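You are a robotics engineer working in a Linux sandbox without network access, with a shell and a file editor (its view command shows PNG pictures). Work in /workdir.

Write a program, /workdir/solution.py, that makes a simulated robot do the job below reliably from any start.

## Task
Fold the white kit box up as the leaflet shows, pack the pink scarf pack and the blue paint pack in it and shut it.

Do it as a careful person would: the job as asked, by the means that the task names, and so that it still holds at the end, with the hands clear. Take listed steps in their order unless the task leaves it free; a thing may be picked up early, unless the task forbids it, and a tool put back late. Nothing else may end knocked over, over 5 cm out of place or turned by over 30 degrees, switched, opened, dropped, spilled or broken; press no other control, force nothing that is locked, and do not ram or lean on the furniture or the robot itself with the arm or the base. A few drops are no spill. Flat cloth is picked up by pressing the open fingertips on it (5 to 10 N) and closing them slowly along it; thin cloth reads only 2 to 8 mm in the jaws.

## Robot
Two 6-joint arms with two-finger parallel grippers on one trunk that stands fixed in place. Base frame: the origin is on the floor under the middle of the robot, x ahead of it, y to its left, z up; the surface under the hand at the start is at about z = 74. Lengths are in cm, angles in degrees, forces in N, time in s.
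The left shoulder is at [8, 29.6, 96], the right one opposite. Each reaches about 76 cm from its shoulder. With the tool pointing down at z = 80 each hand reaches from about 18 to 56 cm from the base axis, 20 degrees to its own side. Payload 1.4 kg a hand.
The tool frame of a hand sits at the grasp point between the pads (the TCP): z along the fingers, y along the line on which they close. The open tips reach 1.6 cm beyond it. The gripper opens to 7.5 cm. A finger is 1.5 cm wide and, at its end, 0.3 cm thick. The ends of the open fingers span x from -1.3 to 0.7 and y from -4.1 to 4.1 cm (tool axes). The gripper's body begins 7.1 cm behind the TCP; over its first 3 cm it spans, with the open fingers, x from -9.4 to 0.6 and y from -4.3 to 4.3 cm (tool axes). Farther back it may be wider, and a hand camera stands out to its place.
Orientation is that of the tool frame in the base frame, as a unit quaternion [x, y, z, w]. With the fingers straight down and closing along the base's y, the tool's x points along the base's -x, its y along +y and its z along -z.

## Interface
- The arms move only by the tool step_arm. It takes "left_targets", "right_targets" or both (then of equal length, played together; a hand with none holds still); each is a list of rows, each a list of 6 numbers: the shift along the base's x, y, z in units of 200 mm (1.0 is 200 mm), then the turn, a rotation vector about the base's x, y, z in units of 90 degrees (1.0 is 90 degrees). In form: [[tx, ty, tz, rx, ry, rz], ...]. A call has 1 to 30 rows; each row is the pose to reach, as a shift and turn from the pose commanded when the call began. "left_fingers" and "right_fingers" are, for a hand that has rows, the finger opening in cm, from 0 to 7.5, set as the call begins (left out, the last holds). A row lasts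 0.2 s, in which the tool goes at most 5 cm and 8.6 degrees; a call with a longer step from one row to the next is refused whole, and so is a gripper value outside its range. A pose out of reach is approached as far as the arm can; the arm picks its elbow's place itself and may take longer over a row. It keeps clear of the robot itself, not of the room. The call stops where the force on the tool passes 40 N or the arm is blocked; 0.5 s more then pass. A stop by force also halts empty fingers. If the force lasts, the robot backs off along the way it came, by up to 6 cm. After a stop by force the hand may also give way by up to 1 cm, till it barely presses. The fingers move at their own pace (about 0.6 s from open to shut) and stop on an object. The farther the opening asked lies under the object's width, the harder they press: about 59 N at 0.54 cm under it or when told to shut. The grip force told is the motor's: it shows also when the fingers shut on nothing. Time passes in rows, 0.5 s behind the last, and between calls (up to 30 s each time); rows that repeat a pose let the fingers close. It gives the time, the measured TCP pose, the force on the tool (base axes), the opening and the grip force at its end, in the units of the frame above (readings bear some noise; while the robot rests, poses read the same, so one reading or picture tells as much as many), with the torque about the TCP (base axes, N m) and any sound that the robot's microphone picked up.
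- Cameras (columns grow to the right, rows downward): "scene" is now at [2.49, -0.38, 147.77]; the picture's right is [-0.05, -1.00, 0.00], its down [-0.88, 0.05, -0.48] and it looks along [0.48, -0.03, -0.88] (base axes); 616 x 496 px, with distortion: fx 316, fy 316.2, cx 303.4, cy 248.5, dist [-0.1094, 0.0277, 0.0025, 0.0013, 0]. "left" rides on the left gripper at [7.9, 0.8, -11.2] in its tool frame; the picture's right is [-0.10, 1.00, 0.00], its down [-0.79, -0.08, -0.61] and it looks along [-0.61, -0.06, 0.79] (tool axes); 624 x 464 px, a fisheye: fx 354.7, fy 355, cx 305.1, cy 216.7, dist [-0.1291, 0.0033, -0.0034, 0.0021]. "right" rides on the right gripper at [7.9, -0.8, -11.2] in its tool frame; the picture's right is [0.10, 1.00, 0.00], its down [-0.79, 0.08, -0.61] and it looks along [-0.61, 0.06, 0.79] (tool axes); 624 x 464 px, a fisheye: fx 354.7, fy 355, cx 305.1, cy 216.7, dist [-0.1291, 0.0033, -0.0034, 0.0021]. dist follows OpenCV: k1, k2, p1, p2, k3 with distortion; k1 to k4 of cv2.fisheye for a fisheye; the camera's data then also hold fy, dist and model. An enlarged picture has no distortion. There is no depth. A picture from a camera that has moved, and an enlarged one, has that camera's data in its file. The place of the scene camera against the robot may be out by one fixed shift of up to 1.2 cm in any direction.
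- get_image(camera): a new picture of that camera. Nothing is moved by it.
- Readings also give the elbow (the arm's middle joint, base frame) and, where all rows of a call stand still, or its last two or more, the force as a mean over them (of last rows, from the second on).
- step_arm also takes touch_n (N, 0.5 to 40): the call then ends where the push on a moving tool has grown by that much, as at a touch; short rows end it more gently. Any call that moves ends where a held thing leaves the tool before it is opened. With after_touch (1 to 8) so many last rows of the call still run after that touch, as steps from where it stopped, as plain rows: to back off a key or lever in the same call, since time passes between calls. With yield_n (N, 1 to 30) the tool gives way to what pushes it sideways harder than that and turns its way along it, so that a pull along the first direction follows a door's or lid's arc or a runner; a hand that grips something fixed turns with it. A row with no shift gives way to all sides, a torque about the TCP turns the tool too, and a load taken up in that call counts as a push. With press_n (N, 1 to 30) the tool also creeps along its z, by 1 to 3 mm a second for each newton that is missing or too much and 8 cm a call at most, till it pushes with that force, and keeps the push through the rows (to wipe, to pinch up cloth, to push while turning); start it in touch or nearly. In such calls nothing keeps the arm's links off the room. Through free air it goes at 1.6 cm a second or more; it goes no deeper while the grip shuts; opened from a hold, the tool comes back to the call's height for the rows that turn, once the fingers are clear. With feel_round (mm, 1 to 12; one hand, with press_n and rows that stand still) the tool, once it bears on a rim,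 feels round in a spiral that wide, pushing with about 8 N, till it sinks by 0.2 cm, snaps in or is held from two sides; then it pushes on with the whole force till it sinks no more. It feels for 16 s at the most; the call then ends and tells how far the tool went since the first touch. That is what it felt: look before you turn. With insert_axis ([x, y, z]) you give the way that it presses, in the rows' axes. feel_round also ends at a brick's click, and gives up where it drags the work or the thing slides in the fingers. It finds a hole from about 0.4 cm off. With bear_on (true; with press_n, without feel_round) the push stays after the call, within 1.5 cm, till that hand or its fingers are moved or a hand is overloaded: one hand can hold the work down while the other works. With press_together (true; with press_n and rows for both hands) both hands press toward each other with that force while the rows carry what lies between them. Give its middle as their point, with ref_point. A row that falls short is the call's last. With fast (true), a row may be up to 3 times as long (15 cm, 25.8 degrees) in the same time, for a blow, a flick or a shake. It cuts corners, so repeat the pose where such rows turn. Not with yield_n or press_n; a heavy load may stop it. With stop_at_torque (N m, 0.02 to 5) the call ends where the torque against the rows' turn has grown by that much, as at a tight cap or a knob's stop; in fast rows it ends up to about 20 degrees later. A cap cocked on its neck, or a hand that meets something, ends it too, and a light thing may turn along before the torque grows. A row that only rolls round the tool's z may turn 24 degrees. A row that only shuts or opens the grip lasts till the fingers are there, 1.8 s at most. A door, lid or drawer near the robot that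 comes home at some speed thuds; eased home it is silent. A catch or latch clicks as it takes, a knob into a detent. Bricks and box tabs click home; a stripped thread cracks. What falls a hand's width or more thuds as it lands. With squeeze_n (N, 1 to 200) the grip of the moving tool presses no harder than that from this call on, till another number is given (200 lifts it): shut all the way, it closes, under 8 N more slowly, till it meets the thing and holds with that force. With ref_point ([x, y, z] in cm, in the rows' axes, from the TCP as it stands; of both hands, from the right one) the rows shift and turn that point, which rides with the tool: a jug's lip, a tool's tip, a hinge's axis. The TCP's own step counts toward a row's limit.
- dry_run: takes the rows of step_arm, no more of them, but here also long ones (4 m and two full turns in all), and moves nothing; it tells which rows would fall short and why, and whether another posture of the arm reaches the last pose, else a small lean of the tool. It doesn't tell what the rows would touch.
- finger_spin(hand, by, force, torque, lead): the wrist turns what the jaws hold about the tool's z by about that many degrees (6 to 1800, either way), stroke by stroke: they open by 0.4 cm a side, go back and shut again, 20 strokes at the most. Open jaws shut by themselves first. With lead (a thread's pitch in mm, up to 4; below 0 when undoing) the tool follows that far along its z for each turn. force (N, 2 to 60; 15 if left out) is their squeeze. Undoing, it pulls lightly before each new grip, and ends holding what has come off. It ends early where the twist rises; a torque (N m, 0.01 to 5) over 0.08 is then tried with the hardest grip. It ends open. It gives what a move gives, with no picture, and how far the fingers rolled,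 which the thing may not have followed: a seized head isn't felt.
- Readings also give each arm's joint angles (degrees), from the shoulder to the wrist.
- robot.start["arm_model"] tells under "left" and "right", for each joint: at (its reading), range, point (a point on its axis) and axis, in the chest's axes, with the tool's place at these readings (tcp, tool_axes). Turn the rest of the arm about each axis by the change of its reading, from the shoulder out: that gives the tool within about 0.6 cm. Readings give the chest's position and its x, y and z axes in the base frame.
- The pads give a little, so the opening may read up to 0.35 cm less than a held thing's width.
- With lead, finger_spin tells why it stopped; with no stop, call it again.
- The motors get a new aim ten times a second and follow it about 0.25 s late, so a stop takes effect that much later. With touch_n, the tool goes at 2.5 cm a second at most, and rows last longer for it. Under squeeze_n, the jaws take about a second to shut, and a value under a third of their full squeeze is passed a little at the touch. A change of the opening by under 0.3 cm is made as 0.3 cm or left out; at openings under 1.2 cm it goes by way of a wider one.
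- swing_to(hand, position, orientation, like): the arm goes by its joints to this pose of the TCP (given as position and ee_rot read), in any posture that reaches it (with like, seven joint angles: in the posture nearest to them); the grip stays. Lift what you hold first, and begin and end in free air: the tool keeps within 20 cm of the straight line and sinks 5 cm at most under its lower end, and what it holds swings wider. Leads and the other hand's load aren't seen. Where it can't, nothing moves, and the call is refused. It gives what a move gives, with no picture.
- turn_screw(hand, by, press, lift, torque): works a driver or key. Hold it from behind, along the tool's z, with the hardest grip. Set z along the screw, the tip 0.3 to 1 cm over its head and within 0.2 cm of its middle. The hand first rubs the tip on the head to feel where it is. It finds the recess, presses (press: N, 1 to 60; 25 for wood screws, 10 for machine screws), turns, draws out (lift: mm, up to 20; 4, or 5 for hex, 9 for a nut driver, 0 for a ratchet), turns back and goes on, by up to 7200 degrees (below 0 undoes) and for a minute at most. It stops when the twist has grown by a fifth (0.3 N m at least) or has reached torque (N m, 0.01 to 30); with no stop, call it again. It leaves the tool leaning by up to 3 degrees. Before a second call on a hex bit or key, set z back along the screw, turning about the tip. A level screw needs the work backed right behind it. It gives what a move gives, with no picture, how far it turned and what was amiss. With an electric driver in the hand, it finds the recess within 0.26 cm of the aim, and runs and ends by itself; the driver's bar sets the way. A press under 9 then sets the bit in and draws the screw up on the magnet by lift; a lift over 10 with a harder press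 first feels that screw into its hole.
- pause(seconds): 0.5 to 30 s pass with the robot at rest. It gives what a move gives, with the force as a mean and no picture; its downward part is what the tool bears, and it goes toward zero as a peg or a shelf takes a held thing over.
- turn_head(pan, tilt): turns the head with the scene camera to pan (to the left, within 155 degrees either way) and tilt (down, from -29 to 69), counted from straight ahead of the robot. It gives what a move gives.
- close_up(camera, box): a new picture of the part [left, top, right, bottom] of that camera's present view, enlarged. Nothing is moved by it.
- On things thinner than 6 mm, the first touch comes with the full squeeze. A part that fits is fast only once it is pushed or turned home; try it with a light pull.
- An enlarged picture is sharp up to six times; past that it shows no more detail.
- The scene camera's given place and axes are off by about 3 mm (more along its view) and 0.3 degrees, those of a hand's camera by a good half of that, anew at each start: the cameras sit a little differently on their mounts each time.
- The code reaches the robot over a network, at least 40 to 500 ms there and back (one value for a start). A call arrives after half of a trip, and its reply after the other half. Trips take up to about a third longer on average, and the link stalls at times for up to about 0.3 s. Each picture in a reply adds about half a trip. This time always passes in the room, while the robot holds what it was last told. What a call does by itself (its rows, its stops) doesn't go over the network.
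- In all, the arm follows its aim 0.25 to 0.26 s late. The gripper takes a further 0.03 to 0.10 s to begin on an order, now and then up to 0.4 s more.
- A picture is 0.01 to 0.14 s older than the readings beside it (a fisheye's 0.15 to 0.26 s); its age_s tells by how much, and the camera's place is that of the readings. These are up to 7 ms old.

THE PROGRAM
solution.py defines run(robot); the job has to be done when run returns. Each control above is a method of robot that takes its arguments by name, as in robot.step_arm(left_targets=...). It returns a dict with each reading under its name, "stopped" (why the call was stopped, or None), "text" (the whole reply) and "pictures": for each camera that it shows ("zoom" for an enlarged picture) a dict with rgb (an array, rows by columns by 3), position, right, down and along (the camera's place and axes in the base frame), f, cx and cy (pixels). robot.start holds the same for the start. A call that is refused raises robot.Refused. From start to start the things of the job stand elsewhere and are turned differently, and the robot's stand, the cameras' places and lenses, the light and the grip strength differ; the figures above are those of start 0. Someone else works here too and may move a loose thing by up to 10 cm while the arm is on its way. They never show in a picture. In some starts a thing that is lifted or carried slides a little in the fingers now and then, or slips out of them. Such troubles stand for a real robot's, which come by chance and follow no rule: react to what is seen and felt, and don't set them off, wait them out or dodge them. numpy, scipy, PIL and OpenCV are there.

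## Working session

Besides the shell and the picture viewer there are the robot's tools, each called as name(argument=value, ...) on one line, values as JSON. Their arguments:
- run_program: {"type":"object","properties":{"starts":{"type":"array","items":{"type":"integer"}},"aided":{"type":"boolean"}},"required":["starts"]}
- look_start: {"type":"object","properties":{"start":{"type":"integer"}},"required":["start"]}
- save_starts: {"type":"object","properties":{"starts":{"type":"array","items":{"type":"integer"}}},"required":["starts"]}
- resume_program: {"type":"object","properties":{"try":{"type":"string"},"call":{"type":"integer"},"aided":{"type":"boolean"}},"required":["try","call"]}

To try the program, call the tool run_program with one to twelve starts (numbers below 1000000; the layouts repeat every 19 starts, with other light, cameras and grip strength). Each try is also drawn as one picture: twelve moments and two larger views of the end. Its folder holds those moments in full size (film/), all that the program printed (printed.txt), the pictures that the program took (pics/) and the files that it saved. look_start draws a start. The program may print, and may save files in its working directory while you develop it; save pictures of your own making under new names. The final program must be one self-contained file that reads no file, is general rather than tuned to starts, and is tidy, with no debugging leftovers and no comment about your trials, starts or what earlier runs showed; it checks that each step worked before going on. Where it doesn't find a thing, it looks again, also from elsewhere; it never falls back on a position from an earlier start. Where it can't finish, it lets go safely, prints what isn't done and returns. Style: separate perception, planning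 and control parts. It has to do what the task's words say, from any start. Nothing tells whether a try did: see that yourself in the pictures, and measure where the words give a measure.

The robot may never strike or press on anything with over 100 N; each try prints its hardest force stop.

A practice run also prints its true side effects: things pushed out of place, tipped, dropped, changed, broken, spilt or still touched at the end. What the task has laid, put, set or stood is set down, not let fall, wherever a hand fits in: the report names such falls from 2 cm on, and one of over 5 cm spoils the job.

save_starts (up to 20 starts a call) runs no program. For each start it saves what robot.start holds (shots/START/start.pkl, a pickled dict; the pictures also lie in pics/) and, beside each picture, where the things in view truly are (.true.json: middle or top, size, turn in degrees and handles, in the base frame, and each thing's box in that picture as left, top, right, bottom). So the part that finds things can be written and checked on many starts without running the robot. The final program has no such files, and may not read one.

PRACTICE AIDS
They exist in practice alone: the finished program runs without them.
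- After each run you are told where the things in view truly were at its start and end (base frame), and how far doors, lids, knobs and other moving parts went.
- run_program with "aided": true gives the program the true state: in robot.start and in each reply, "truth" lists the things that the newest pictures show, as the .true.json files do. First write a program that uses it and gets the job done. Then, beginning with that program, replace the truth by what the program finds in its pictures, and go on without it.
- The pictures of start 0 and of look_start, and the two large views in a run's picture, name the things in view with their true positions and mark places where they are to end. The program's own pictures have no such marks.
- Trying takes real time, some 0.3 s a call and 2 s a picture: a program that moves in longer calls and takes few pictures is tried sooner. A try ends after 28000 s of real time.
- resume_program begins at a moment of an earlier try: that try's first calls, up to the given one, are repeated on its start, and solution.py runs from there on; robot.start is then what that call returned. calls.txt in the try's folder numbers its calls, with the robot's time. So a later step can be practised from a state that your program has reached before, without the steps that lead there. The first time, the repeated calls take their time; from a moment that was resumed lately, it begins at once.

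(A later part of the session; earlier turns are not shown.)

```bash
cd /workdir && wc -l src/* && cat src/5_steps*
```

```text
   457 src/1_model.py
   438 src/2_perception.py
   263 src/3_planning.py
   381 src/4_control.py
  1034 src/5_steps.py
  2573 total


# ============================================================================= steps of the job

Progress = namedtuple('Progress', 'box locked packed tries')


def leaning(lean, flip, pitch):
    """Tool axes that close along u, with the fingers tipped toward u by lean."""
    return rot(-Y, lean) @ down(-90 * flip, pitch)


def spring_back(angle):
    """Where a crease comes to rest after it has been bent this far."""
    return .67 * angle - 11


def spare_box(ways, box, without=()):
    """Makes those ways dearer in which the hand would brush raised parts of the box."""
    points = box.local(box.rim(1.2, without))
    for way in ways:
        tcp, axes = stacked(way.poses)
        way.cost += 12 * max(0, .5 - hand_gap(tcp + axes @ TIP, axes, way.opening, points).min())
    return ways


class Step:
    """A piece of the job: its ways, its motions, what should come of it and what has to be measured after it."""
    pack = None

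    def roles(self, scene, box, hand):
        """For each part that the other hand plays: its ways, and the key poses of the step that go with it."""
        return []

    def outcome(self, progress):
        return progress._replace(box=progress.box.folded(self.folds(progress.box)))

    def folds(self, box):
        return {}

    def doubts(self, box):
        return []


class HeldStep(Step):
    """A step during which the other hand holds the blank down with its shut fingertips."""

    def roles(self, scene, box, hand):
        ways, points = [], np.r_[box.rim(1.2), scene.loose_points()]
        angles = np.array(list(itertools.product((-15, 0, 15, 30, 42), range(-45, 46, 15), range(-105, 106, 30))))
        costs = .3 * (abs(angles[:, 0] - 10) + abs(angles[:, 1])) + .04 * abs(angles[:, 2])
        for spot in self.spots(box):
            point = np.r_[spot, CARD]
            tip = box.world(point)
            axes = down(atan(*(tip - shoulder(hand))[1::-1]), angles[:, 0], angles[:, 1]) @ rot(Z, angles[:, 2])
            tips, near = np.tile(tip, (len(axes), 1)), points[norm(points - tip) < 18]
            gap = np.minimum(hand_gap(tips, axes, 0, near), hand_gap(tips + 3 * Z, axes, 0, near))
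            usable = (gap > .5) & (scene.ease(hand, tips + 8 * Z - axes @ TIP, axes) > FAIR)
            ways += [Way(hand, [Pose(point, box.axes.T @ axes[k])], costs[k] + 8 * max(0, 1.5 - gap[k]), point)
                     for k in np.flatnonzero(usable)]
        return [(ways, slice(None))]

    def hold(self, holder, spot):
        holder.approach(raised(spot, 8), 0)
        holder.go([raised(spot, .8), raised(spot, -.25)], step=2)
        holder.go(Pose(holder.tip(), spot.axes, -14 * Z), step=1)

    def perform(self, eyes, way):
        box, spot = eyes.scene.box, way.helpers[0].poses[0]
        holder, hand = Hand(eyes, OTHER[way.hand], box), Hand(eyes, way.hand, box)
        self.hold(holder, spot)
        self.work(hand, way, box)
        hand.park()
        holder.go([spot, raised(spot, 8)], step=2)


# -------------------------------------------------------------------- panels that lie on the table

class Straddle:
    """Poses of a hand whose fingers stand on both sides of a crease and close across it."""

    def __init__(self, hinge, away, length, flip, pitch, shift):
        self.length, self.flip, self.pitch, self.out, self.along = length, flip, pitch, heading(away), heading(away - 90)
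        self.origin, self.upright = np.r_[hinge, 0] - shift * flip * self.along, down(away - 90 * flip, pitch)
        self.corner = max(.7 * sin(pitch), -1.3 * sin(pitch))        # how far a tipped finger's corner hangs down

    def pose(self, out, up, roll=0., push=0., opening=0.):
        """The inner fingertip so far out from the crease and so high, the hand rolled inward and pushing down."""
        return Pose(self.origin + out * self.out + (up + self.corner) * Z, rot(self.along, roll) @ self.upright,
                    -push * Z, TIP - self.flip * opening / 2 * Y)

    def feet(self):
        return [self.origin - 2 * self.out, self.origin + (self.length + 1.5) * self.out]

    def seat(self, hand, angle, inset, squeeze, push):
        """Sets one fingertip inside the crease and draws the other along the table against the panel's edge."""
        span = self.length * cos(angle) + inset
        opening = min(7.4, span + 1)
        hand.approach(self.pose(-inset - .2, 7, opening=opening), opening)
        hand.go(self.pose(-inset - .2, 1.2, opening=opening), step=2.5)
        hand.go(self.pose(-inset - .2, 0, opening=opening), step=.5, wait=1)
        hand.go(centred(self.pose(-inset - .2, .2, -1, push, opening)), step=1.2)
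        hand.go(centred(self.pose(-inset, .2, -1, push, span + .1)), 0, squeeze_n=squeeze, wait=7)

    def prise(self, hand, angle, inset, top, push=18):
        """Holds the panel by its edge and rolls over the inner fingertip; even if the edge slips off, some bend stays."""
        self.seat(hand, angle, inset, 14, push)
        opening = hand.opening()
        out = (hand.tip() - self.origin) @ self.out - opening / 2
        if opening < inset + self.length * cos(top):               # the squeeze alone has lifted it
            top = 0
        hand.go([self.pose(out, .2, roll, push, opening - roll / 80) for roll in np.linspace(0, top, 5)[1:]],
                step=10, swing=25, fast=True)
        hand.go(self.pose(out, .3, top, 4, hand.opening()))
        hand.go(self.pose(out, .5, top, 0, 7.4), 7.4, wait=1)
        hand.go([self.pose(out - .5, 3, .8 * top, 0, 7.4), self.pose(out - 1, 7, 0, 0, 7.4)])

    def pinch(self, hand, angle, inset):
        """Takes a raised panel upright between the fingers; gives the fingertips' distance from the crease."""
        radius = max(self.length * (1 - sin(angle)), self.length / 2)
        if angle > 45:
            astride = self.pose(radius * cos(angle), radius * sin(angle))
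            hand.approach(raised(astride, 5), 4.5)
            hand.go(astride, step=2)
            hand.go(self.pose(0, .2 + radius, 0, 2), 0, squeeze_n=50, wait=5)
        else:
            self.seat(hand, angle, inset, 10, 8)
            rise = radius / (1 - sin(angle))
            hand.go([self.pose(self.length / 2 * cos(a), .2 + rise * (sin(a) - sin(angle)), 0, 2)
                     for a in np.linspace(angle, 90, 4)[1:]], 0, squeeze_n=50, wait=3)
        hand.expect_grip(.1, .8)
        return radius


class CreaseStep(Step):
    """A step on the crease of a side, the flap or a wing."""
    LENGTHS = {'side': 4.98, 'flap': 4.17, 'wing': 4.17}
    SHIFTS = {'side': (0, -3, 3), 'flap': (0, -3, 3), 'wing': (0, -1.5, 1.5)}

    def __init__(self, name):
        self.name, self.kind = name, name.split()[-1]

    def ways(self, scene, box):
        ways, panel = [], PANELS[self.name]
        for flip, pitch, shift in itertools.product((1, -1), range(-15, 31, 5), self.SHIFTS[self.kind]):
            straddle = Straddle(panel.hinge, panel.away, self.LENGTHS[self.kind], flip, pitch, shift)
            ways += [Way(hand, self.key_poses(straddle), .6 * abs(pitch) + abs(shift), straddle.feet(), straddle=straddle)
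                     for hand in SIGN]
        return spare_box(ways, box, carried_by(self.name))

    def doubts(self, box):
        return [angles_of(self.name)]


class Lift(CreaseStep):
    """Prises a panel off the table, so that a finger gets under it."""
    INSET, ROLL = 1.4, 48

    def __str__(self):
        return f'lift the {self.name}'

    def key_poses(self, straddle):
        return [straddle.pose(*place, opening=7.4) for place in ((-1.6, .2), (-1.6, 7), (-1.4, .2, self.ROLL, 15))]

    def folds(self, box):
        return {self.name: 30}

    def perform(self, eyes, way):
        box = eyes.scene.box
        way.straddle.prise(Hand(eyes, way.hand, box), box[self.name], self.INSET, self.ROLL)


class Overfold(CreaseStep):
    """Pinches a lifted panel and bends it past upright, so that it springs back less."""

    def __init__(self, name, beyond):
        super().__init__(name)
        self.beyond = beyond

    def __str__(self):
        return f'fold the {self.name} up'

    def key_poses(self, straddle):
        return [straddle.pose(-.6, .2, opening=6), straddle.pose(-.6, 7, opening=6), self.arc(straddle, 2.5, self.beyond)]

    def arc(self, straddle, radius, roll):
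        return straddle.pose(-radius * sin(roll), CARD / 2 + radius * cos(roll), roll, 2)

    def folds(self, box):
        return {self.name: spring_back(90 + self.beyond)}

    def perform(self, eyes, way):
        hand, straddle = Hand(eyes, way.hand, eyes.scene.box), way.straddle
        radius = straddle.pinch(hand, hand.frame[self.name], .4)
        arc = [self.arc(straddle, radius, roll) for roll in np.linspace(0, self.beyond, 8)]
        hand.go(arc)
        hand.dwell()
        hand.go(arc[::-1])
        hand.grip(2.5)
        hand.go(straddle.pose(.2, 8))


class FoldAstride(CreaseStep):
    """Bends a standing panel far over onto its neighbour, which one fingertip holds down."""
    INSET, PUSH = 4.6, 18

    def __init__(self, name):
        super().__init__(name)
        # A side's ears meet the front and back walls on the way, so it takes more force and goes less far.
        self.top, self.radius, self.firm = (149, 3.3, 1) if self.kind == 'side' else (156, 2.9, 0)

    def __str__(self):
        return f'crease the {self.name}'

    def stance(self, straddle, angle):
        """Roll and opening with which the outer finger bears on the panel at this angle."""
        def across(radius, angle):
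            return radius * heading(angle) + CARD / 2 * heading(angle - 90) + [self.INSET, -CARD / 2, 0]

        tip = across(self.radius, max(angle, 122))
        roll = atan(tip[1], tip[0])
        if angle >= 122:
            return roll, norm(tip)
        roll = np.interp(angle, (68, 122), (4, roll))
        return roll, across(straddle.length, angle) @ heading(roll)

    def key_poses(self, straddle):
        return [straddle.pose(-self.INSET, .25, 8, 0, 7), straddle.pose(-self.INSET, 7, 4, 0, 7),
                self.bearing(straddle, 135, self.firm)]

    def bearing(self, straddle, angle, firm):
        roll, opening = self.stance(straddle, angle)
        return pushing(straddle.pose(-self.INSET, .25, roll, 0, opening), -(self.PUSH + 4 * firm) * Z - 6 * firm * straddle.out)

    def folds(self, box):
        return {self.name: 87}

    def perform(self, eyes, way):
        hand, straddle, start = Hand(eyes, way.hand, eyes.scene.box), way.straddle, eyes.scene.box[self.name]
        roll, opening = self.stance(straddle, start)
        opening = min(7.4, opening + .8)
        hand.approach(straddle.pose(-self.INSET, 7, roll / 2, 0, opening), opening)
        hand.go(straddle.pose(-self.INSET, 1.2, roll, 0, opening), step=2)
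        hand.go(straddle.pose(-self.INSET, .1, roll, 0, opening), step=.5, wait=1)
        hand.go(straddle.pose(-self.INSET, .25, roll, self.PUSH, opening), step=1.2)
        for angle in np.linspace(start, self.top, int((self.top - start) / 12) + 2)[1:]:
            firm = self.firm * np.interp(angle, (130, self.top), (0, 1))
            hand.go(self.bearing(straddle, angle, firm), self.stance(straddle, angle)[1] - .1, step=1.5, squeeze_n=25 + 15 * firm)
        hand.dwell()
        for angle in np.linspace(self.top, 88, 4)[1:]:
            roll, opening = self.stance(straddle, angle)
            hand.go(straddle.pose(-self.INSET, .25, roll, self.PUSH / 2, opening), opening + .3)
        hand.go(straddle.pose(-self.INSET, .5, roll, 0, opening + 1), opening + 1)
        hand.go(straddle.pose(-self.INSET, 7, roll / 2, 0, opening + 1))


# ----------------------------------------------------------------------------------------- ears

class FoldEar(HeldStep):
    """Pinches an ear of a raised side from above and swings it inward."""

    def __init__(self, name, top):
        self.name, self.top, self.side = name, top, PANELS[name].parent
        self.corner = np.array([PANELS[name].hinge[0], PANELS[self.side].hinge[1], CARD / 2])

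    def __str__(self):
        return f'fold the {self.name} in' if self.top < 130 else f'crease the {self.name}'

    def pose(self, flip, pitch, angle, wall):
        (front, side, _), (radius, height) = np.sign(self.corner), (3.4, 2.4) if flip > 0 else (4.4, 2.8)
        lean, bearing = rot(X, side * (wall - 90)), 90 - 90 * front - front * side * angle
        return Pose(self.corner + lean @ (radius * heading(bearing) + height * Z), lean @ down(bearing + 90 - 90 * flip, pitch))

    def swing(self, flip, pitch, start, wall, count):
        """Poses that take the ear in and, with it, the side upright."""
        return [self.pose(flip, pitch, angle, np.interp(angle, (0, 90), (wall, 90)))
                for angle in np.linspace(start, self.top, count)]

    def ways(self, scene, box):
        ways, wall = [], min(box[self.side] + 4, 90)
        for flip, pitch, lead in itertools.product((1, -1), (-15, 0, 15, 30), (0, 20, 40)):
            start = box[self.name] + lead
            if (flip > 0 or pitch >= 0) and start < self.top - 20:
                rest = max(spring_back(self.top) + 3, start)
                astride = self.pose(flip, pitch, start, wall)._replace(point=self.pose(flip, pitch, start - lead / 2, wall).point)
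                poses = [astride, raised(astride, 4.5), *self.swing(flip, pitch, start, wall, 4),
                         raised(self.pose(flip, pitch, rest, wall), 4.5)]
                ways += [Way(hand, poses, .2 * abs(pitch) + .3 * lead + 4 * (flip < 0), opening=4,
                             flip=flip, pitch=pitch, lead=lead, rest=rest, wall=wall) for hand in SIGN]
        return ways

    def spots(self, box):
        spots = list(itertools.product((-1, 2), (-2, 2))) + list(itertools.product((-26, -21, -16), (-6, 0, 6)))
        if self.corner[0] < 0 and box['front wall'] + curl(box) < 5:
            spots += list(itertools.product((12, 16), (-6, 0, 6)))
        return [spot for spot in spots if norm(self.corner[:2] - spot) > 12]

    def folds(self, box):
        return {self.name: spring_back(self.top)}

    def doubts(self, box):
        return [angles_of(self.name)]

    def work(self, hand, way, box):
        start, wall, stance = box[self.name] + way.lead, way.wall, (way.flip, way.pitch)
        hand.approach(way.poses[1], 4 + way.lead / 13)
        hand.go(way.poses[0], step=2)
        hand.go(self.pose(*stance, start, wall), 0, squeeze_n=40, wait=6)
        hand.expect_grip(.1, .8)
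        hand.go(self.swing(*stance, start, wall, 10))
        hand.dwell(8 if self.top > 130 else 1)
        hand.go([self.pose(*stance, angle, wall) for angle in np.linspace(self.top, way.rest, 5)])
        hand.grip(3)
        hand.go(way.poses[-1])


# ----------------------------------------------------------------------------------- front wall
< truncated lines 325-715 >
... 'lid': lid} for wall in range(0, 96, 5) for lid in range(-4, 97, 5)], angles_of('flap')]


class RaiseLid(LidStep):
    """Lifts the lid by its flap, so that a finger fits behind it."""
    TOP = 66

    def __str__(self):
        return 'raise the lid'

    def feet(self, v):
        return [np.zeros(3)]

    def carry(self, flip, pitch, v, angle, pull=0.):
        axes = leaning(-.22 * angle, flip, pitch)
        return Pose(on_lid(.6 * angle, .4 * angle, LID) + v * Y - 1.5 * axes[:, 2], axes, pull * rising(180 - .9 * angle))

    def key_poses(self, box, flip, pitch, v):
        poses = [self.carry(flip, pitch, v, angle) for angle in (0, 24, self.TOP)]
        return [poses[0], raised(poses[0], 5), raised(poses[1], 5), poses[2]]

    def fork_poses(self, fork):
        return [raised(fork.clamp(), 5)] + [fork.clamp()] * 3

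    def folds(self, box):
        return {'back wall': 14, 'lid': 2}

    def perform(self, eyes, way):
        box, fork = eyes.scene.box, way.helpers[0].fork
        holder, hand = Hand(eyes, OTHER[way.hand], box), Hand(eyes, way.hand, box)

        def carry(angle, pull=0.):
            return self.carry(way.flip, way.pitch, way.v, angle, pull)

        start = box['back wall'] + box['lid']
        astride = Pose(on_lid(box['back wall'], box['lid'], LID) + [-.65, way.v, 1.55], carry(0).axes)
        fork.take(holder)
        hand.approach(raised(astride, 5.3), 4)
        hand.go(astride, step=2)
        hand.go(carry(start), 0, squeeze_n=30, wait=6)
        hand.expect_grip(.1, .8)
        hand.go([carry(angle, 3) for angle in np.linspace(start, self.TOP, 7)[1:]], step=2)
        hand.dwell()
        hand.go([carry(angle) for angle in np.linspace(self.TOP, 24, 5)[1:]], step=2)
        hand.grip(3)
        hand.go(drawn_back(carry(24), 5), step=2)
        hand.park()
        holder.go(fork.clamp(), 3, wait=2)
        holder.go(raised(fork.clamp(), 5))


class ShutLid(LidStep):
    """Swings the lid over from behind, while the other hand guides the flap in behind the front wall."""
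    SWING = ((52, 18), (60, 22), (68, 24), (78, 26), (88, 28), (90, 30))

    def __str__(self):
        return 'shut the lid'

    def feet(self, v):
        return [np.zeros(3), 7 * X]

    def hook(self, flip, pitch, v, wall, lid, lean, depth, gap=0.):
        """Shut fingers laid behind the lid's far crease, reaching so deep past it."""
        axes = leaning(lean, flip, pitch)
        return Pose(on_lid(wall, lid, LID + .1, -.1) + v * Y + depth * rising(lean - 90) - (.7 + gap) * rising(lean), axes)

    def push(self, flip, pitch, v, wall, lid, force=0.):
        return Pose(on_lid(wall, lid, 11, -.35) + v * Y, leaning(28, flip, pitch), force * rising(90 - wall - lid))

    def key_poses(self, box, flip, pitch, v):
        wall, lid = box['back wall'], box['lid']
        return ([self.hook(flip, pitch, v, wall, lid, 12, depth, 2) for depth in (-6, 3.2)]
                + [self.hook(flip, pitch, v, 44, 14, 28, 4.2)]
                + [self.push(flip, pitch, v, *angles) for angles in ((68, 24), (90, 30), (90, 63), (90, 79), (90, 90))])

    def fork_poses(self, fork):
        return ([raised(fork.clamp(), 5)] + [fork.clamp()] * 4
                + [fork.ramp(45), fork.ramp(17), drawn_back(fork.ramp(24), 7)])

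    def folds(self, box):
        return {'back wall': 89, 'lid': 92, 'flap': 88}

    def perform(self, eyes, way):
        box, fork, stance = eyes.scene.box, way.helpers[0].fork, (way.flip, way.pitch, way.v)
        guide, hand = Hand(eyes, OTHER[way.hand], box), Hand(eyes, way.hand, box)

        def together(lid, force, pose, opening=None, **options):
            eyes.arms.move({hand.name: [self.push(*stance, 90, lid, force)], guide.name: [pose]}, {guide.name: opening},
                           box, swing=4, **options)

        wall, lid = box['back wall'], box['lid']
        fork.take(guide)
        hand.approach(self.hook(*stance, wall, lid, 12, -6, 2), 0)
        hand.go(self.hook(*stance, wall, lid, 12, 3.2, 2), step=2.5)
        hand.go(self.hook(*stance, wall, lid, 20, 3.2), step=1)
        hand.go([self.hook(*stance, wall + (44 - wall) * k, lid + (14 - lid) * k, 20 + 8 * k, 3.2 + k)
                 for k in (.25, .5, .75, 1)], step=1.5)
        hand.go([self.push(*stance, *angles, 1.3) for angles in self.SWING], step=1.5)
        guide.go(fork.clamp(), 1.5, wait=2)
        guide.go([fork.ramp(lean, -X) for lean in (10, 25)], fork.opening(25), step=1.5, swing=5)
        guide.go(fork.ramp(45, -X), fork.opening(45), step=1.5, swing=5)
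        hand.go([self.push(*stance, 90, lid, 2) for lid in (40, 50, 62)], step=1.5)
        for lid, force, lean in ((63, 2, 30), (65, 2, 15), (72, 4, 17), (79, 4, 24)):
            together(lid, force, fork.ramp(lean, -3 * X), fork.opening(lean), step=1, wait=1, squeeze_n=10)
        together(84, 5, drawn_back(fork.ramp(24), 2.5), step=.5)
        guide.go(drawn_back(fork.ramp(24), 7))
        hand.go(self.push(*stance, 90, 90, 10), step=1)
        hand.dwell()
        hand.go([self.push(*stance, 90, 90), raised(self.push(*stance, 90, 90), 6)], step=1)


# ------------------------------------------------------------------------------ sliding the box

class Slide(Step):
    """Slides the box to a place where the hands reach what comes next."""

    def __str__(self):
        return 'slide the box'

    def ways(self, scene, box):
        grips = []
        for (side, sign), u, yaw, pitch in itertools.product(SIDES.items(), (-4, 0, 4), (0, 180), (-15, 0, 15, 30)):
            lean = rot(X, sign * (box[f'{side} side'] - 90))
            if box[f'{side} side'] > 60:
                grips.append((Pose(np.array([u, sign * HALF_WIDTH, CARD / 2]) + 2.8 * lean[:, 2], lean @ down(yaw, pitch)),
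                              .2 * abs(pitch) + .4 * abs(u), 3.5))
        if scene.locked:
            grips += [(Fork(flip, pitch, v).clamp(), .2 * abs(pitch) + .4 * abs(v), 3.5)
                      for flip, pitch, v in itertools.product((1, -1), (-15, 0, 15, 30), (-3, 0, 3))]
        ways = [Way(hand, [pose, raised(pose, 5)], cost, opening=opening) for pose, cost, opening in grips for hand in SIGN]
        if not scene.packed:
            presses = [Way(hand, [pose, raised(pose, 7)], 12 + .3 * abs(pitch), pose.point, 7.4)
                       for hand, u, yaw, pitch in itertools.product(SIGN, (-4, 0), range(0, 360, 30), (0, 15))
                       for pose in [Pose(np.array([u, 0, CARD]), down(yaw, pitch))]]
            ways += [way for way in spare_box(presses, box) if way.cost < 17]
        return ways

    def way_to(self, scene, grips, place, least):
        """The best of these grips that can be kept all the way to the place."""
        box = scene.box
        path = np.linspace([box.x, box.y, box.yaw], place, 7)
        for grip, ease in zip(grips, scene.rate(grips, path).min(0)):
            tcp, axes = stacked([in_world(box.at(*stop), grip.poses[0]) for stop in path])
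            if (ease >= least and abs(np.diff(scene.joints(grip.hand, tcp, axes), axis=0)).max() < 60
                    and hand_gap(tcp + axes @ TIP, axes, grip.opening, scene.loose_points()).min() > 1):
                grip.path = path
                return grip
        return None

    def perform(self, eyes, way):
        scene, grip, pressed = eyes.scene, way.poses[0], way.opening > 7
        hand, stops = Hand(eyes, way.hand, scene.box), [scene.box.at(*stop) for stop in way.path]
        hand.approach(way.poses[1], way.opening)
        hand.go(grip, step=2)
        if pressed:
            hand.go(pushing(grip, -8 * Z), step=1)
            drag = 2.5 * unit(stops[-1].world(grip.point) - stops[0].world(grip.point))
            path = [pushing(in_world(stop, grip), drag - 8 * Z) for stop in stops]
        else:
            hand.grip(0, 40, 6)
            hand.expect_grip(.1, 1.4)
            path = [in_world(stop, raised(grip, .2)) for stop in stops]
        hand.frame = scene.box = stops[-1]
        eyes.arms.move({way.hand: path}, step=1.5, swing=3)
        hand.go(grip, step=1)
        hand.grip(way.opening)
        hand.go(way.poses[1])


# ====================================================================================== the job

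def due_steps(progress):
    """The steps that may be done next, in the leaflet's order; none when the box is packed and shut."""
    box = progress.box

    def first_of(*stages):
        return next((steps for steps in stages if steps), [])

    def stand(name, least, beyond):
        overfold = Overfold(name, beyond)
        lifted = box[name] >= min(18 + 6 * progress.tries[str(overfold)], 30)
        return [] if box[name] >= least else [overfold if lifted else Lift(name)]

    def short_of_square(step):
        """The step, if its crease is short of square; the oftener it has been tried, the less is asked."""
        return [step] if box[step.name] < 85 - progress.tries[str(step)] else []

    def square(name, least, beyond):
        return stand(name, least, beyond) or short_of_square(FoldAstride(name))

    def side(name):
        free = max(box[NAMES[k]] for k in carried_by(name)[1:]) < 30
        return square(name, 68, 48) if free else stand(name, 58, 48)

    def ears(end):
        steps = []
        for name in (f'{side} {end} ear' for side in SIDES):
            steps += [FoldEar(name, 114)] if box[name] < 45 else short_of_square(FoldEar(name, 150))
        return steps

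    pressed = progress.tries[str(LockFront())]
    if not progress.locked:
        if box['front wall'] > 84 and curl(box) > 150 and pressed <= progress.tries[str(RollFront())]:
            return [LockFront()]
        if box['front wall'] + curl(box) > 66:
            return [RollFront()]
        return first_of(side('right side') + side('left side'), ears('front') + ears('back'), [RaiseFront()])
    if not pressed:
        return [LockFront()]
    if box['back wall'] > 83 and box['back wall'] + box['lid'] > 174:
        return []
    if on_lid(box['back wall'], box['lid'], LID)[2] > 3.5 and len(progress.packed) == len(PACK_SIZES):
        return [ShutLid()]
    return first_of(ears('back'), [PutPack(name) for name in PACK_SIZES if name not in progress.packed],
                    stand('flap', 52, 32) + square('right wing', 55, 32) + square('left wing', 55, 32), [RaiseLid()])


class Job:
    """Looks, chooses the next step, does it and looks again, till the box is shut."""
    TRIES = 9

    def __init__(self, robot):
        self.robot, self.scene = robot, Scene()
        self.arms = Arms(robot, self.scene)
        self.eyes = Eyes(self.arms)
        self.tries, self.last = Counter(), None

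    def progress(self):
        return Progress(self.scene.box, self.scene.locked, frozenset(self.scene.packed), self.tries)

    def agenda(self, step):
        """This step and those that should follow, each with the box as it should be by then."""
        progress, agenda = self.progress(), []
        while step and len(agenda) < 12:
            agenda.append((step, progress.box))
            progress = step.outcome(progress)
            step = next(iter(due_steps(progress)), None)
        return agenda

    def plan(self, steps):
        """One of these steps with a way of doing it, or else a slide of the box that allows one."""
        scene, slide = self.scene, Slide()
        options = [(GOOD, False), (GOOD, True), (FAIR, False), (FAIR, True)]
        if isinstance(self.last, Slide):
            options[1:3] = options[2:0:-1]
        if steps[0].pack:
            steps = [step for put in steps for step in (DrawPack(put.pack), put)]
        for (least, sliding), step in itertools.product(options, steps):
            if sliding and isinstance(step, DrawPack):
                continue
            way = scene.better_place(self.agenda(step), slide, least) if sliding else scene.choose(step, scene.box, least)
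            if way:
                return slide if sliding else step, way
        raise Trouble(f'no way was found to {steps[0]}')

    def clear_hands(self):
        """Takes both hands off the work, the higher one first."""
        hands = sorted(SIGN, key=lambda hand: -self.arms.pose(hand).point[2])
        for hand in hands * 2:
            with suppress(Retry, self.robot.Refused):
                self.arms.withdraw(hand)
        return all(self.arms.parked.values())

    def prepare(self):
        for hand in SIGN:
            self.arms.park(hand)
        self.eyes.survey()
        for hand in SIGN:
            for _ in range(3):
                before = self.scene.box
                calibrated = self.eyes.calibrate(hand)
                self.eyes.look(before)
                if calibrated and norm(self.scene.box.rim() - before.rim()).max() < .5:
                    break
            else:
                raise Trouble(f'the {hand} arm could not be calibrated')

    def attempt(self, step, way):
        """Does a step and measures what came of it."""
        scene, before, folds, failed = self.scene, self.scene.box, {}, False
        try:
            step.perform(self.eyes, way)
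            folds = step.outcome(self.progress()).box.angles
            for hand in SIGN:
                self.arms.park(hand)
        except (Retry, self.robot.Refused) as reason:
            print(f'{step}: {reason}; looking again')
            failed = True
            if not self.clear_hands():
                raise Trouble('the hands could not be drawn back') from reason
        if not scene.locked and self.arms.clicks() >= TABS:
            scene.locked = True
            self.eyes.look(scene.box.folded(LOCKED))
        else:
            self.eyes.look(scene.box.folded(folds), step.doubts(scene.box))
        gains = [scene.box[name] - before[name] for name in step.folds(before)]
        if norm(scene.box.origin - before.origin) + .3 * abs(scene.box.yaw - before.yaw) > 2:
            scene.failures.clear()
        elif failed or gains and sum(gains) < 1:
            scene.failures.append((str(step), way))

    def finish(self):
        while True:
            steps = due_steps(self.progress())
            if not steps:
                return
            if steps[0].pack or (self.last and self.last.pack):
                self.eyes.look_at_packs()
                steps = due_steps(self.progress())
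            step, way = self.plan(steps)
            self.tries[str(step)] += 1
            if self.tries[str(step)] > self.TRIES * (1 + isinstance(step, Slide)):
                raise Trouble(f'could not {step}')
            self.attempt(step, way)
            self.last = step


def run(robot):
    job = Job(robot)
    try:
        job.prepare()
        job.finish()
        print('The box is folded, packed and shut.')
    except (Trouble, Retry, robot.Refused) as trouble:
        job.clear_hands()
        left = [str(step) for step, _ in job.agenda(due_steps(job.progress())[0])] if job.scene.box else ['the whole job']
        print(f'Stopped: {trouble}. Not done: {", ".join(left)}.')
```

```bash
cd /workdir && sed -n 322,720p src/5_steps.py
```

```text
class FrontStep(HeldStep):
    """A step on the front wall, with the base held down."""

    def spots(self, box):
        return list(itertools.product((0, -2, -4), (-5, -2, 2, 5)))

    def ways(self, scene, box):
        ways = []
        for flip, pitch, shift in itertools.product((1, -1), range(-10, 26, 5), self.SHIFTS):
            straddle = Straddle(ridge(0)[:2], 0, 5.5, flip, pitch, shift)
            ways += [Way(hand, self.key_poses(straddle, box), .8 * abs(pitch) + abs(shift - 1.8), self.feet(straddle),
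                         straddle=straddle) for hand in SIGN]
        return ways

    def pose(self, straddle, point, roll, force=NO_FORCE, opening=0.):
        return pushing(straddle.pose(point[0] - straddle.origin[0], point[2], roll, 0, opening), force)

    def doubts(self, box):
        return [front_states()]


class RaiseFront(FrontStep):
    """Sweeps the front wall up by its far edge, takes it by the strip that will be its top and bends it there."""
    SHIFTS = (1.8,)
    OPENING, LIFTED, INSET, ROLL = 3., 38, .95, 36

    def __str__(self):
        return 'raise the front wall'

    def feet(self, straddle):
        return straddle.feet()

    def sweep(self, straddle, wall, depth, effort=0., gap=0.):
        """The outer finger behind the wall, reaching so deep past its far edge."""
        lean, radius = np.interp(wall, (68, 90), (-27, 0)), WALL + straddle.length - depth
        point = ridge(0) - WALL * X + radius * rising(wall) + CARD / 2 * rising(wall - 90) + gap * X
        force = (np.interp(wall, (0, 15), (0, CREASE)) / radius * rising(wall + 90)
                 - np.interp(wall, (12, 38, 60), (7, 5, 0)) * rising(wall))
        return self.pose(straddle, point, lean, effort * force, -self.OPENING)

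    def pinched(self, straddle, wall, roll, effort=0.):
        return self.pose(straddle, ridge(wall) + .25 * rising(90 + roll), roll, effort * CREASE / WALL * rising(wall + 90))

    def key_poses(self, straddle, box):
        return [straddle.pose(-self.INSET, 7, opening=7.4), straddle.pose(-self.INSET, .2, self.ROLL, 15, 7.4),
                self.sweep(straddle, 0, 0, 1), raised(self.sweep(straddle, 0, 0, gap=.9), 5), self.sweep(straddle, 60, 0),
                self.pinched(straddle, 90, 0, 1), self.pinched(straddle, 8, 15, -1), drawn_back(self.pinched(straddle, 45, 15), 6)]

    def folds(self, box):
        return front_angles([38], [50])[0]

    def scoop(self, hand, straddle, start):
        """Gets the outer finger under the far edge, lifts that and tells whether it has stayed on the finger."""
        beside = self.sweep(straddle, start, 0, 0, .9)
        hand.approach(raised(beside, 4), self.OPENING)
        hand.go(raised(beside, 1), step=2.5)
        hand.go(beside, step=.5, wait=1)
        if start < 2:
            hand.go(pushing(beside, -4 * Z), step=1)
            hand.go(pushing(self.sweep(straddle, 0, 0), -7 * X - 3 * Z), step=.7, wait=1)
        hand.go([self.sweep(straddle, wall, 0, 1) for wall in np.linspace(start, self.LIFTED, 5)[1:]], step=1.5, wait=1)
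        return hand.borne(self.sweep(straddle, self.LIFTED, 0, 1)) > .35

    def work(self, hand, way, box):
        straddle, edge = way.straddle, ridge(box['front wall']) + way.straddle.length * rising(box['front wall'] + curl(box))
        start = np.clip(atan(edge[2] - 2.2, edge[0] - HALF_DEPTH), 0, self.LIFTED - 6)
        for attempt in range(4):
            if edge[2] < 1.8 or attempt:
                straddle.prise(hand, 0, self.INSET, self.ROLL)
            if self.scoop(hand, straddle, 0 if attempt else start):
                break
            hand.go(self.sweep(straddle, self.LIFTED, 0, gap=2.5), step=3)
        else:
            raise Retry('the edge slips off the finger')
        hand.go([self.sweep(straddle, wall, np.interp(wall, (55, 90), (0, 5)), 1)
                 for wall in np.linspace(self.LIFTED, 90, 9)[1:]], step=1.2)
        hand.sink_to(self.sweep(straddle, 90, 5.25, .8))
        hand.go(self.pinched(straddle, 90, 0, .8), 0, squeeze_n=40, wait=6)
        hand.expect_grip(.1, .6)
        hand.go([self.pinched(straddle, *stage) for stage in ((70, 5, .3), (50, 10, -.3), (30, 15, -.6), (10, 15, -.7))], step=1.2)
        hand.dwell(4)
        hand.go([self.pinched(straddle, wall, 15) for wall in (25, 45)], step=1.5)
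        hand.grip(4.5)
        hand.go(drawn_back(self.pinched(straddle, 45, 15), 6))


class RollFront(FrontStep):
    """Rolls the inner wall over the ears, clamps it there and draws it down till its tabs click into the base."""
    SHIFTS = (1.8,)
    RADIUS, PUSH = 4.2, 9
    CURLED, ROLLED = 75, 140

    def __str__(self):
        return 'roll the front wall over'

    def feet(self, straddle):
        return [np.zeros(3), HALF_DEPTH * X]

    def touch(self, straddle, wall, slope, effort=0., gap=0., opening=6.):
        """The inner fingertip on the inner wall, which points this far round from u."""
        normal = rising(slope - 90)
        point = (ridge(wall) + WALL_TOP * rising(min(slope, wall + 90)) + (self.RADIUS - WALL_TOP) * rising(slope)
                 + (CARD / 2 + gap) * normal)
        force = np.interp(slope, (160, 200), (0, 3)) * rising(slope) - np.interp(slope, (110, 160, 195), (2.5, 5, self.PUSH)) * normal
        return self.pose(straddle, point, np.interp(slope, (100, 170), (-18, 0)), effort * force, opening + .3)

    def behind(self, straddle, wall, opening, gap=0., force=NO_FORCE):
        """The outer fingertip on the front wall's outer face, the inner one higher."""
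        return self.pose(straddle, ridge(wall) + [CARD / 2 + gap, 0, -1.1], -20, force, -opening)

    def clamp(self, straddle, height, lean=0.):
        return self.pose(straddle, np.array([7.8, 0, height]), lean)

    def start(self, straddle, box):
        wall = box['front wall']
        if curl(box) < self.CURLED:
            return self.touch(straddle, wall, wall + curl(box), gap=1.2)
        return self.behind(straddle, wall, 7.4, .6) if curl(box) < self.ROLLED else self.clamp(straddle, 4)

    def key_poses(self, straddle, box):
        start = self.start(straddle, box)
        return [start, raised(start, 4), self.touch(straddle, 90, 180), self.clamp(straddle, 9), self.clamp(straddle, 2.2)]

    def folds(self, box):
        return LOCKED

    def roll(self, hand, straddle, box):
        """Brings the front wall upright, by the inner wall while that stands up, and the inner wall down."""
        wall, start, standing = box['front wall'], self.start(straddle, box), curl(box) < self.CURLED
        slope = wall + curl(box)
        hand.approach(raised(start, 4), 6 if standing else 7.4)
        hand.go(start, step=2)
        if standing:
            upright = slope + 92 - wall
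            hand.go([self.touch(straddle, wall + (90 - wall) * k, slope + (upright - slope) * k, k) for k in (0, .3, .6, 1)]
                    + [self.touch(straddle, 90, angle, 1) for angle in np.linspace(upright, 195, 5)[1:]], step=1.5)
        elif curl(box) < self.ROLLED:
            hand.go([self.behind(straddle, angle, 7.4, 0, -2 * X) for angle in np.linspace(wall, 90, 4)[1:]], step=1.5)
            hand.go(self.behind(straddle, 90, 4.4, 0, -2 * X), 4.4, wait=2)
        for slope, spare in ((205, .8), (218, .6), (230, .3), (242, 0)) * (curl(box) < self.ROLLED):
            opening = 8.6 + (spare if standing else -.5) - self.touch(straddle, 90, slope).point[0]
            pose = self.touch(straddle, 90, slope, 1, opening=opening)
            hand.go(pose if standing else pushing(pose, pose.force * Z - X), opening, step=1, squeeze_n=12)

    def work(self, hand, way, box):
        straddle = way.straddle
        self.roll(hand, straddle, box)
        height = hand.tip()[2] - straddle.corner
        for squeeze, rise, lean, wait in ((12, 0, 0, 4), (30, 0, 0, 3), (200, .2, -3, 3)) + ((200, .5, -9, 4), (200, .2, 0, 4)) * 3:
            hand.go(self.clamp(straddle, height + rise, lean), 0, squeeze_n=squeeze, wait=wait)
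            if hand.opening() < 1.1 and squeeze > 30:
                break
        hand.expect_grip(.5, 1.2)
        hand.go(self.clamp(straddle, height), 0)
        for push in (10, 16, 21, 26, 30):
            if hand.arms.clicks() < TABS:
                hand.go(pushing(self.clamp(straddle, height), 3 * X - push * Z), 0, squeeze_n=10, step=1, wait=2)
        hand.go(self.clamp(straddle, hand.tip()[2]), 0, step=1)
        hand.go(self.clamp(straddle, hand.tip()[2]), 5, wait=3)
        hand.go(self.clamp(straddle, 9))


class LockFront(Step):
    """Presses the top of the rolled front wall, so that its tabs sit right home in the base."""

    def __str__(self):
        return "press the front wall's tabs home"

    def ways(self, scene, box):
        ways = []
        for hand, v, sideways, yaw, pitch in itertools.product(SIGN, (0, -3, 3), (0, -10, 10), range(0, 360, 30), (0, 10)):
            top = Pose(np.array([7.7, v, 5.65]), rot(X, sideways) @ down(yaw, pitch))
            ways.append(Way(hand, [top, raised(top, 4), pushing(top, -15 * Z)],
                            .3 * abs(v) + .3 * abs(sideways) + .4 * pitch + 7 * abs(sin(yaw)), top.point, 0))
        return ways

    def outcome(self, progress):
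        return progress._replace(box=progress.box.folded(LOCKED), locked=True, tries=progress.tries + Counter([str(self)]))

    def doubts(self, box):
        return [front_states()]

    def perform(self, eyes, way):
        hand, (top, above, _) = Hand(eyes, way.hand, eyes.scene.box), way.poses
        hand.approach(above, 0)
        hand.go(raised(top, -.6), step=1, wait=1)
        for push in (6, 13, 20, 27, 33):
            if push <= 20 or eyes.arms.clicks() < TABS:
                hand.go(pushing(raised(top, -.4), -push * Z), step=1, wait=1)
        hand.go([top, above], step=1.5)


# ---------------------------------------------------------------------------------------- packs

class PutPack(Step):
    """Takes a pack by its long sides and sets it down in the box."""
    HALVES = ([(u, 0, 90) for u in (-3.4, -3.1, -2.8)], [(u, 0, 90) for u in (2.2, 2.5, 2.8, 3.1)],
              [(-.5, v, 0) for v in (3.2, 3.6, 4)], [(-.5, -v, 0) for v in (3.2, 3.6, 4)])
    HEIGHT = 6.5

    def __init__(self, name):
        self.pack = name

    def __str__(self):
        return f'pack the {self.pack}'

    def grasp(self, pack, flip, pitch, offset):
        return in_world(pack, Pose(offset * heading(flip) + (pack.floor + .45 + .7 * sin(abs(pitch))) * Z, down(flip, pitch)))

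    def grasps(self, scene):
        """The best grasps (cost, ease, hand, flip, pitch, offset) with which the pack can be taken where it lies."""
        pack, best = scene.packs[self.pack], []
        points = np.r_[scene.box.rim(1.), scene.loose_points(self.pack)]
        for hand, flip in itertools.product(SIGN, (0, 180)):
            grasps = []
            for pitch, offset in itertools.product(range(-10, 36, 5), (0, -2.5, 2.5)):
                pose = self.grasp(pack, flip, pitch, offset)
                ease = scene.ease(hand, *stacked([pose, raised(pose, self.HEIGHT)])).min()
                if ease > FAIR and hand_gap(pose.point, pose.axes, self.spread(pack), points) > 0:
                    grasps.append((.25 * abs(pitch) + 2 * abs(offset), ease, hand, flip, pitch, offset))
            best += sorted(grasps, key=lambda grasp: grasp[0] - 2 * min(grasp[1], 12))[:5]
        return best

    def spread(self, pack):
        """The opening with which the fingers come down beside a pack."""
        return pack.size[1] + 1.2 if pack.floor else 7.4

    def ways(self, scene, box):
        ways, others = [], [pack for name, pack in scene.packed.items() if name != self.pack]
        points = np.concatenate([box.local(box.rim(1.))] + [pack.rim() - TABLE * Z for pack in others])
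        opening = PACK_SIZES[self.pack][1] + .8
        grasps = self.grasps(scene) if self.pack in scene.packs else []
        for (cost, ease, hand, *grasp), half, half_turn in itertools.product(grasps, self.HALVES, (0, 180)):
            slots = [Pack(self.pack, u, v, yaw + half_turn, CARD) for u, v, yaw in half]
            poses = [raised(self.grasp(slot, *grasp), -TABLE) for slot in slots if all(packs_apart(slot, other) for other in others)]
            gaps = [min(.4, hand_gap(pose.point, pose.axes, opening, points)) + .01 * norm(pose.point) for pose in poses]
            if max(gaps, default=-1) > 0:
                pose = poses[np.argmax(gaps)]
                ways.append(Way(hand, [pose, raised(pose, self.HEIGHT)], cost - 10 * max(gaps) + 3 * abs(sin(half[0][2])),
                                pose.point, opening, grasp=grasp, limit=ease))
        return ways

    def outcome(self, progress):
        return progress._replace(packed=progress.packed | {self.pack})

    def perform(self, eyes, way):
        scene, table = eyes.scene, Placed(0, 0, 0)
        pack, hand = scene.packs[self.pack], Hand(eyes, way.hand, table)
        grasp, width = raised(self.grasp(pack, *way.grasp), -TABLE), pack.size[1]
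        hand.travel(raised(grasp, self.HEIGHT), self.spread(pack))
        eyes.check_pack(way.hand, pack)
        hand.go(grasp, step=2)
        hand.go(grasp, 0, squeeze_n=10, wait=7)
        hand.expect_grip(width - .8, width + .5)
        scene.carried = pack
        try:
            hand.go(raised(grasp, self.HEIGHT), step=2)
            hand.frame = scene.box
            hand.approach(way.poses[1], None)
            hand.expect_grip(width - .8, width + .5)
            hand.go(way.poses[0], step=1.5)
        except Retry:
            if hand.opening() > width - .8:
                hand.frame = table
                hand.travel(raised(grasp, self.HEIGHT))
                hand.go(grasp, step=1.5)
            raise
        finally:
            scene.carried = None
        hand.grip(way.opening)
        hand.go(raised(way.poses[0], self.HEIGHT), step=2)


class DrawPack(Step):
    """Draws a pack that is hard to grasp to a better place, with shut fingertips pressed on it."""
    PUSH, DRAG = 5, 2

    def __init__(self, name):
        self.pack = name

    def __str__(self):
        return f'draw the {self.pack} nearer'

    def handiness(self, scene, centres, yaws):
        """How easily a pack could be grasped at these places."""
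        best = np.full(len(centres), -99.)
        for hand, flip, pitch in itertools.product(SIGN, (0, 180), (0, 10, 20)):
            axes = down(yaws + flip, pitch)
            ease = np.minimum(*(scene.ease(hand, centres + up * Z - axes @ TIP, axes) for up in (.6, 7)))
            best = np.maximum(best, np.minimum(ease, 16) - .2 * pitch)
        return best

    def shifts(self, scene, box, pack):
        """The best free straight paths for the pack, with their costs and how handy it lies after them."""
        shifts = np.array([far * heading(bearing) for far, bearing in itertools.product(range(4, 25, 2), range(0, 360, 10))])
        stops = pack.origin + shifts[:, None] * np.linspace(0, 1, 6)[:, None]
        things = np.r_[box.rim(), scene.loose_points(self.pack)]
        room = np.minimum(norm((stops[..., None, :] - things)[..., :2]).min(-1) - 6.5, -outside(scene.table, stops) - 5)
        if scene.leaflet:
            room = np.minimum(room, scene.leaflet.gap(stops) - 6.5)
        yaws = np.full(len(shifts), pack.yaw), atan(shifts[:, 1], shifts[:, 0])
        values = sum(self.handiness(scene, stops[:, -1], yaw) for yaw in yaws) / 2        # it may swing into line
        costs = .3 * norm(shifts) - values + 2 * np.maximum(0, 2 - room[:, -1])
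        gain = values - self.handiness(scene, pack.origin[None], yaws[0][:1])
        usable = np.flatnonzero((room.min(1) >= np.minimum(room[:, 0] - .3, 0)) & (gain > 3))
        return [(shifts[k], costs[k], values[k]) for k in usable[np.argsort(costs[usable])][:12]]

    def ways(self, scene, box):
        ways, pack = [], scene.packs[self.pack]
        if self.handiness(scene, pack.origin[None], np.array([pack.yaw]))[0] > GOOD:
            return ways
        things = np.r_[box.rim(1.), scene.loose_points(self.pack)]
        for (shift, cost, value), hand, offset in itertools.product(self.shifts(scene, box, pack), SIGN, (-3.5, 0, 3.5)):
            start = pack.world([offset, 0, pack.size[2] + .3])
            behind = max(0, (pack.origin - start) @ unit(shift))
            for pitch, spin in itertools.product(range(0, 66, 8), (0, -45, 45, -90, 90)):
                axes = down(atan(*(start - shoulder(hand))[1::-1]), pitch) @ rot(Z, spin)
                poses = [Pose(point, axes) for point in (start, start + 5 * Z, start + shift, start + shift + 5 * Z)]
                if (scene.ease(hand, *stacked(poses)).min() > FAIR
                        and hand_gap(np.linspace(start, start + shift, 4), axes, 0, things).min() > .8):
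                    ways.append(Way(hand, [in_frame(box, pose) for pose in poses],
                                    2 * cost + .1 * pitch + .03 * abs(spin) + 3 * behind, opening=0,
                                    limit=30 if value > GOOD else FAIR))
        return ways

    def perform(self, eyes, way):
        hand, (start, above, goal, over) = Hand(eyes, way.hand, eyes.scene.box), way.poses
        hand.travel(above, 0)
        eyes.check_pack(way.hand, eyes.scene.packs[self.pack])
        hand.go(raised(start, .3), step=2)
        hand.go(pushing(start, -self.PUSH * Z), step=.7)
        force = self.DRAG * unit(goal.point - start.point) - self.PUSH * Z
        hand.go([Pose(point, start.axes, force) for point in np.linspace(start.point, goal.point, 6)], step=1.5)
        hand.go([goal, over], step=1.5)


# ------------------------------------------------------------------------------------------ lid

def on_lid(wall, lid, along, inside=0.):
    """The point so far along the lid from its crease and so far in from its middle plane."""
    slope = 180 - wall - lid
    return (np.array([-HALF_DEPTH, 0, CARD / 2]) + WALL * rising(180 - wall) + along * rising(slope)
            + inside * rising(slope - 90))


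class Fork:
    """Poses of a hand astride the locked front wall; leaning outward, its inner finger is a ramp for the flap."""

    def __init__(self, flip, pitch, v):
        self.flip, self.pitch, self.v = flip, pitch, v

    def clamp(self, force=NO_FORCE):
        return Pose(np.array([7.81, self.v, 3.4]), leaning(0, self.flip, self.pitch), force)

    def opening(self, lean):
        return (1.05 + .9 * sin(lean)) / cos(lean)

    def ramp(self, lean, force=NO_FORCE):
        axes = leaning(-lean, self.flip, self.pitch)
        return Pose(np.array([7.35, self.v, 5.36]) - .9 * rising(90 - lean), axes, force,
                    TIP - self.flip * self.opening(lean) / 2 * Y)

    def take(self, hand):
        hand.approach(raised(self.clamp(), 5), 3.2)
        hand.go(self.clamp(), step=2)
        hand.grip(0, 50, 6)
        hand.expect_grip(.5, 1.4)
        hand.go(self.clamp(-6 * Z), step=1)


class LidStep(Step):
    """A step on the lid, with the other hand on the front wall."""

    def ways(self, scene, box):
        return [Way(hand, self.key_poses(box, flip, pitch, v), .5 * abs(pitch) + .5 * abs(v), self.feet(v), 1,
                    flip=flip, pitch=pitch, v=v)
                for hand, flip, pitch, v in itertools.product(SIGN, (1, -1), (-10, 0, 10, 20, 30), (0, -3, 3))]

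    def roles(self, scene, box, hand):
        forks = [Fork(*setting) for setting in itertools.product((1, -1), (-10, 0, 10, 20), (0, -2, 2, -4, 4))]
        ways = [Way(hand, self.fork_poses(fork), .7 * abs(fork.pitch) + .5 * abs(fork.v), 8 * X, 2, fork=fork) for fork in forks]
        return [(spare_box(ways, box, carried_by('front wall') + carried_by('back wall') + FRONT_EARS), slice(None))]

    def doubts(self, box):
        return [[{'back wall': wall, 'lid': lid} for wall in range(0, 96, 5) for lid in range(-4, 97, 5)], angles_of('flap')]


class RaiseLid(LidStep):
    """Lifts the lid by its flap, so that a finger fits behind it."""
    TOP = 66

    def __str__(self):
        return 'raise the lid'

    def feet(self, v):
        return [np.zeros(3)]
```

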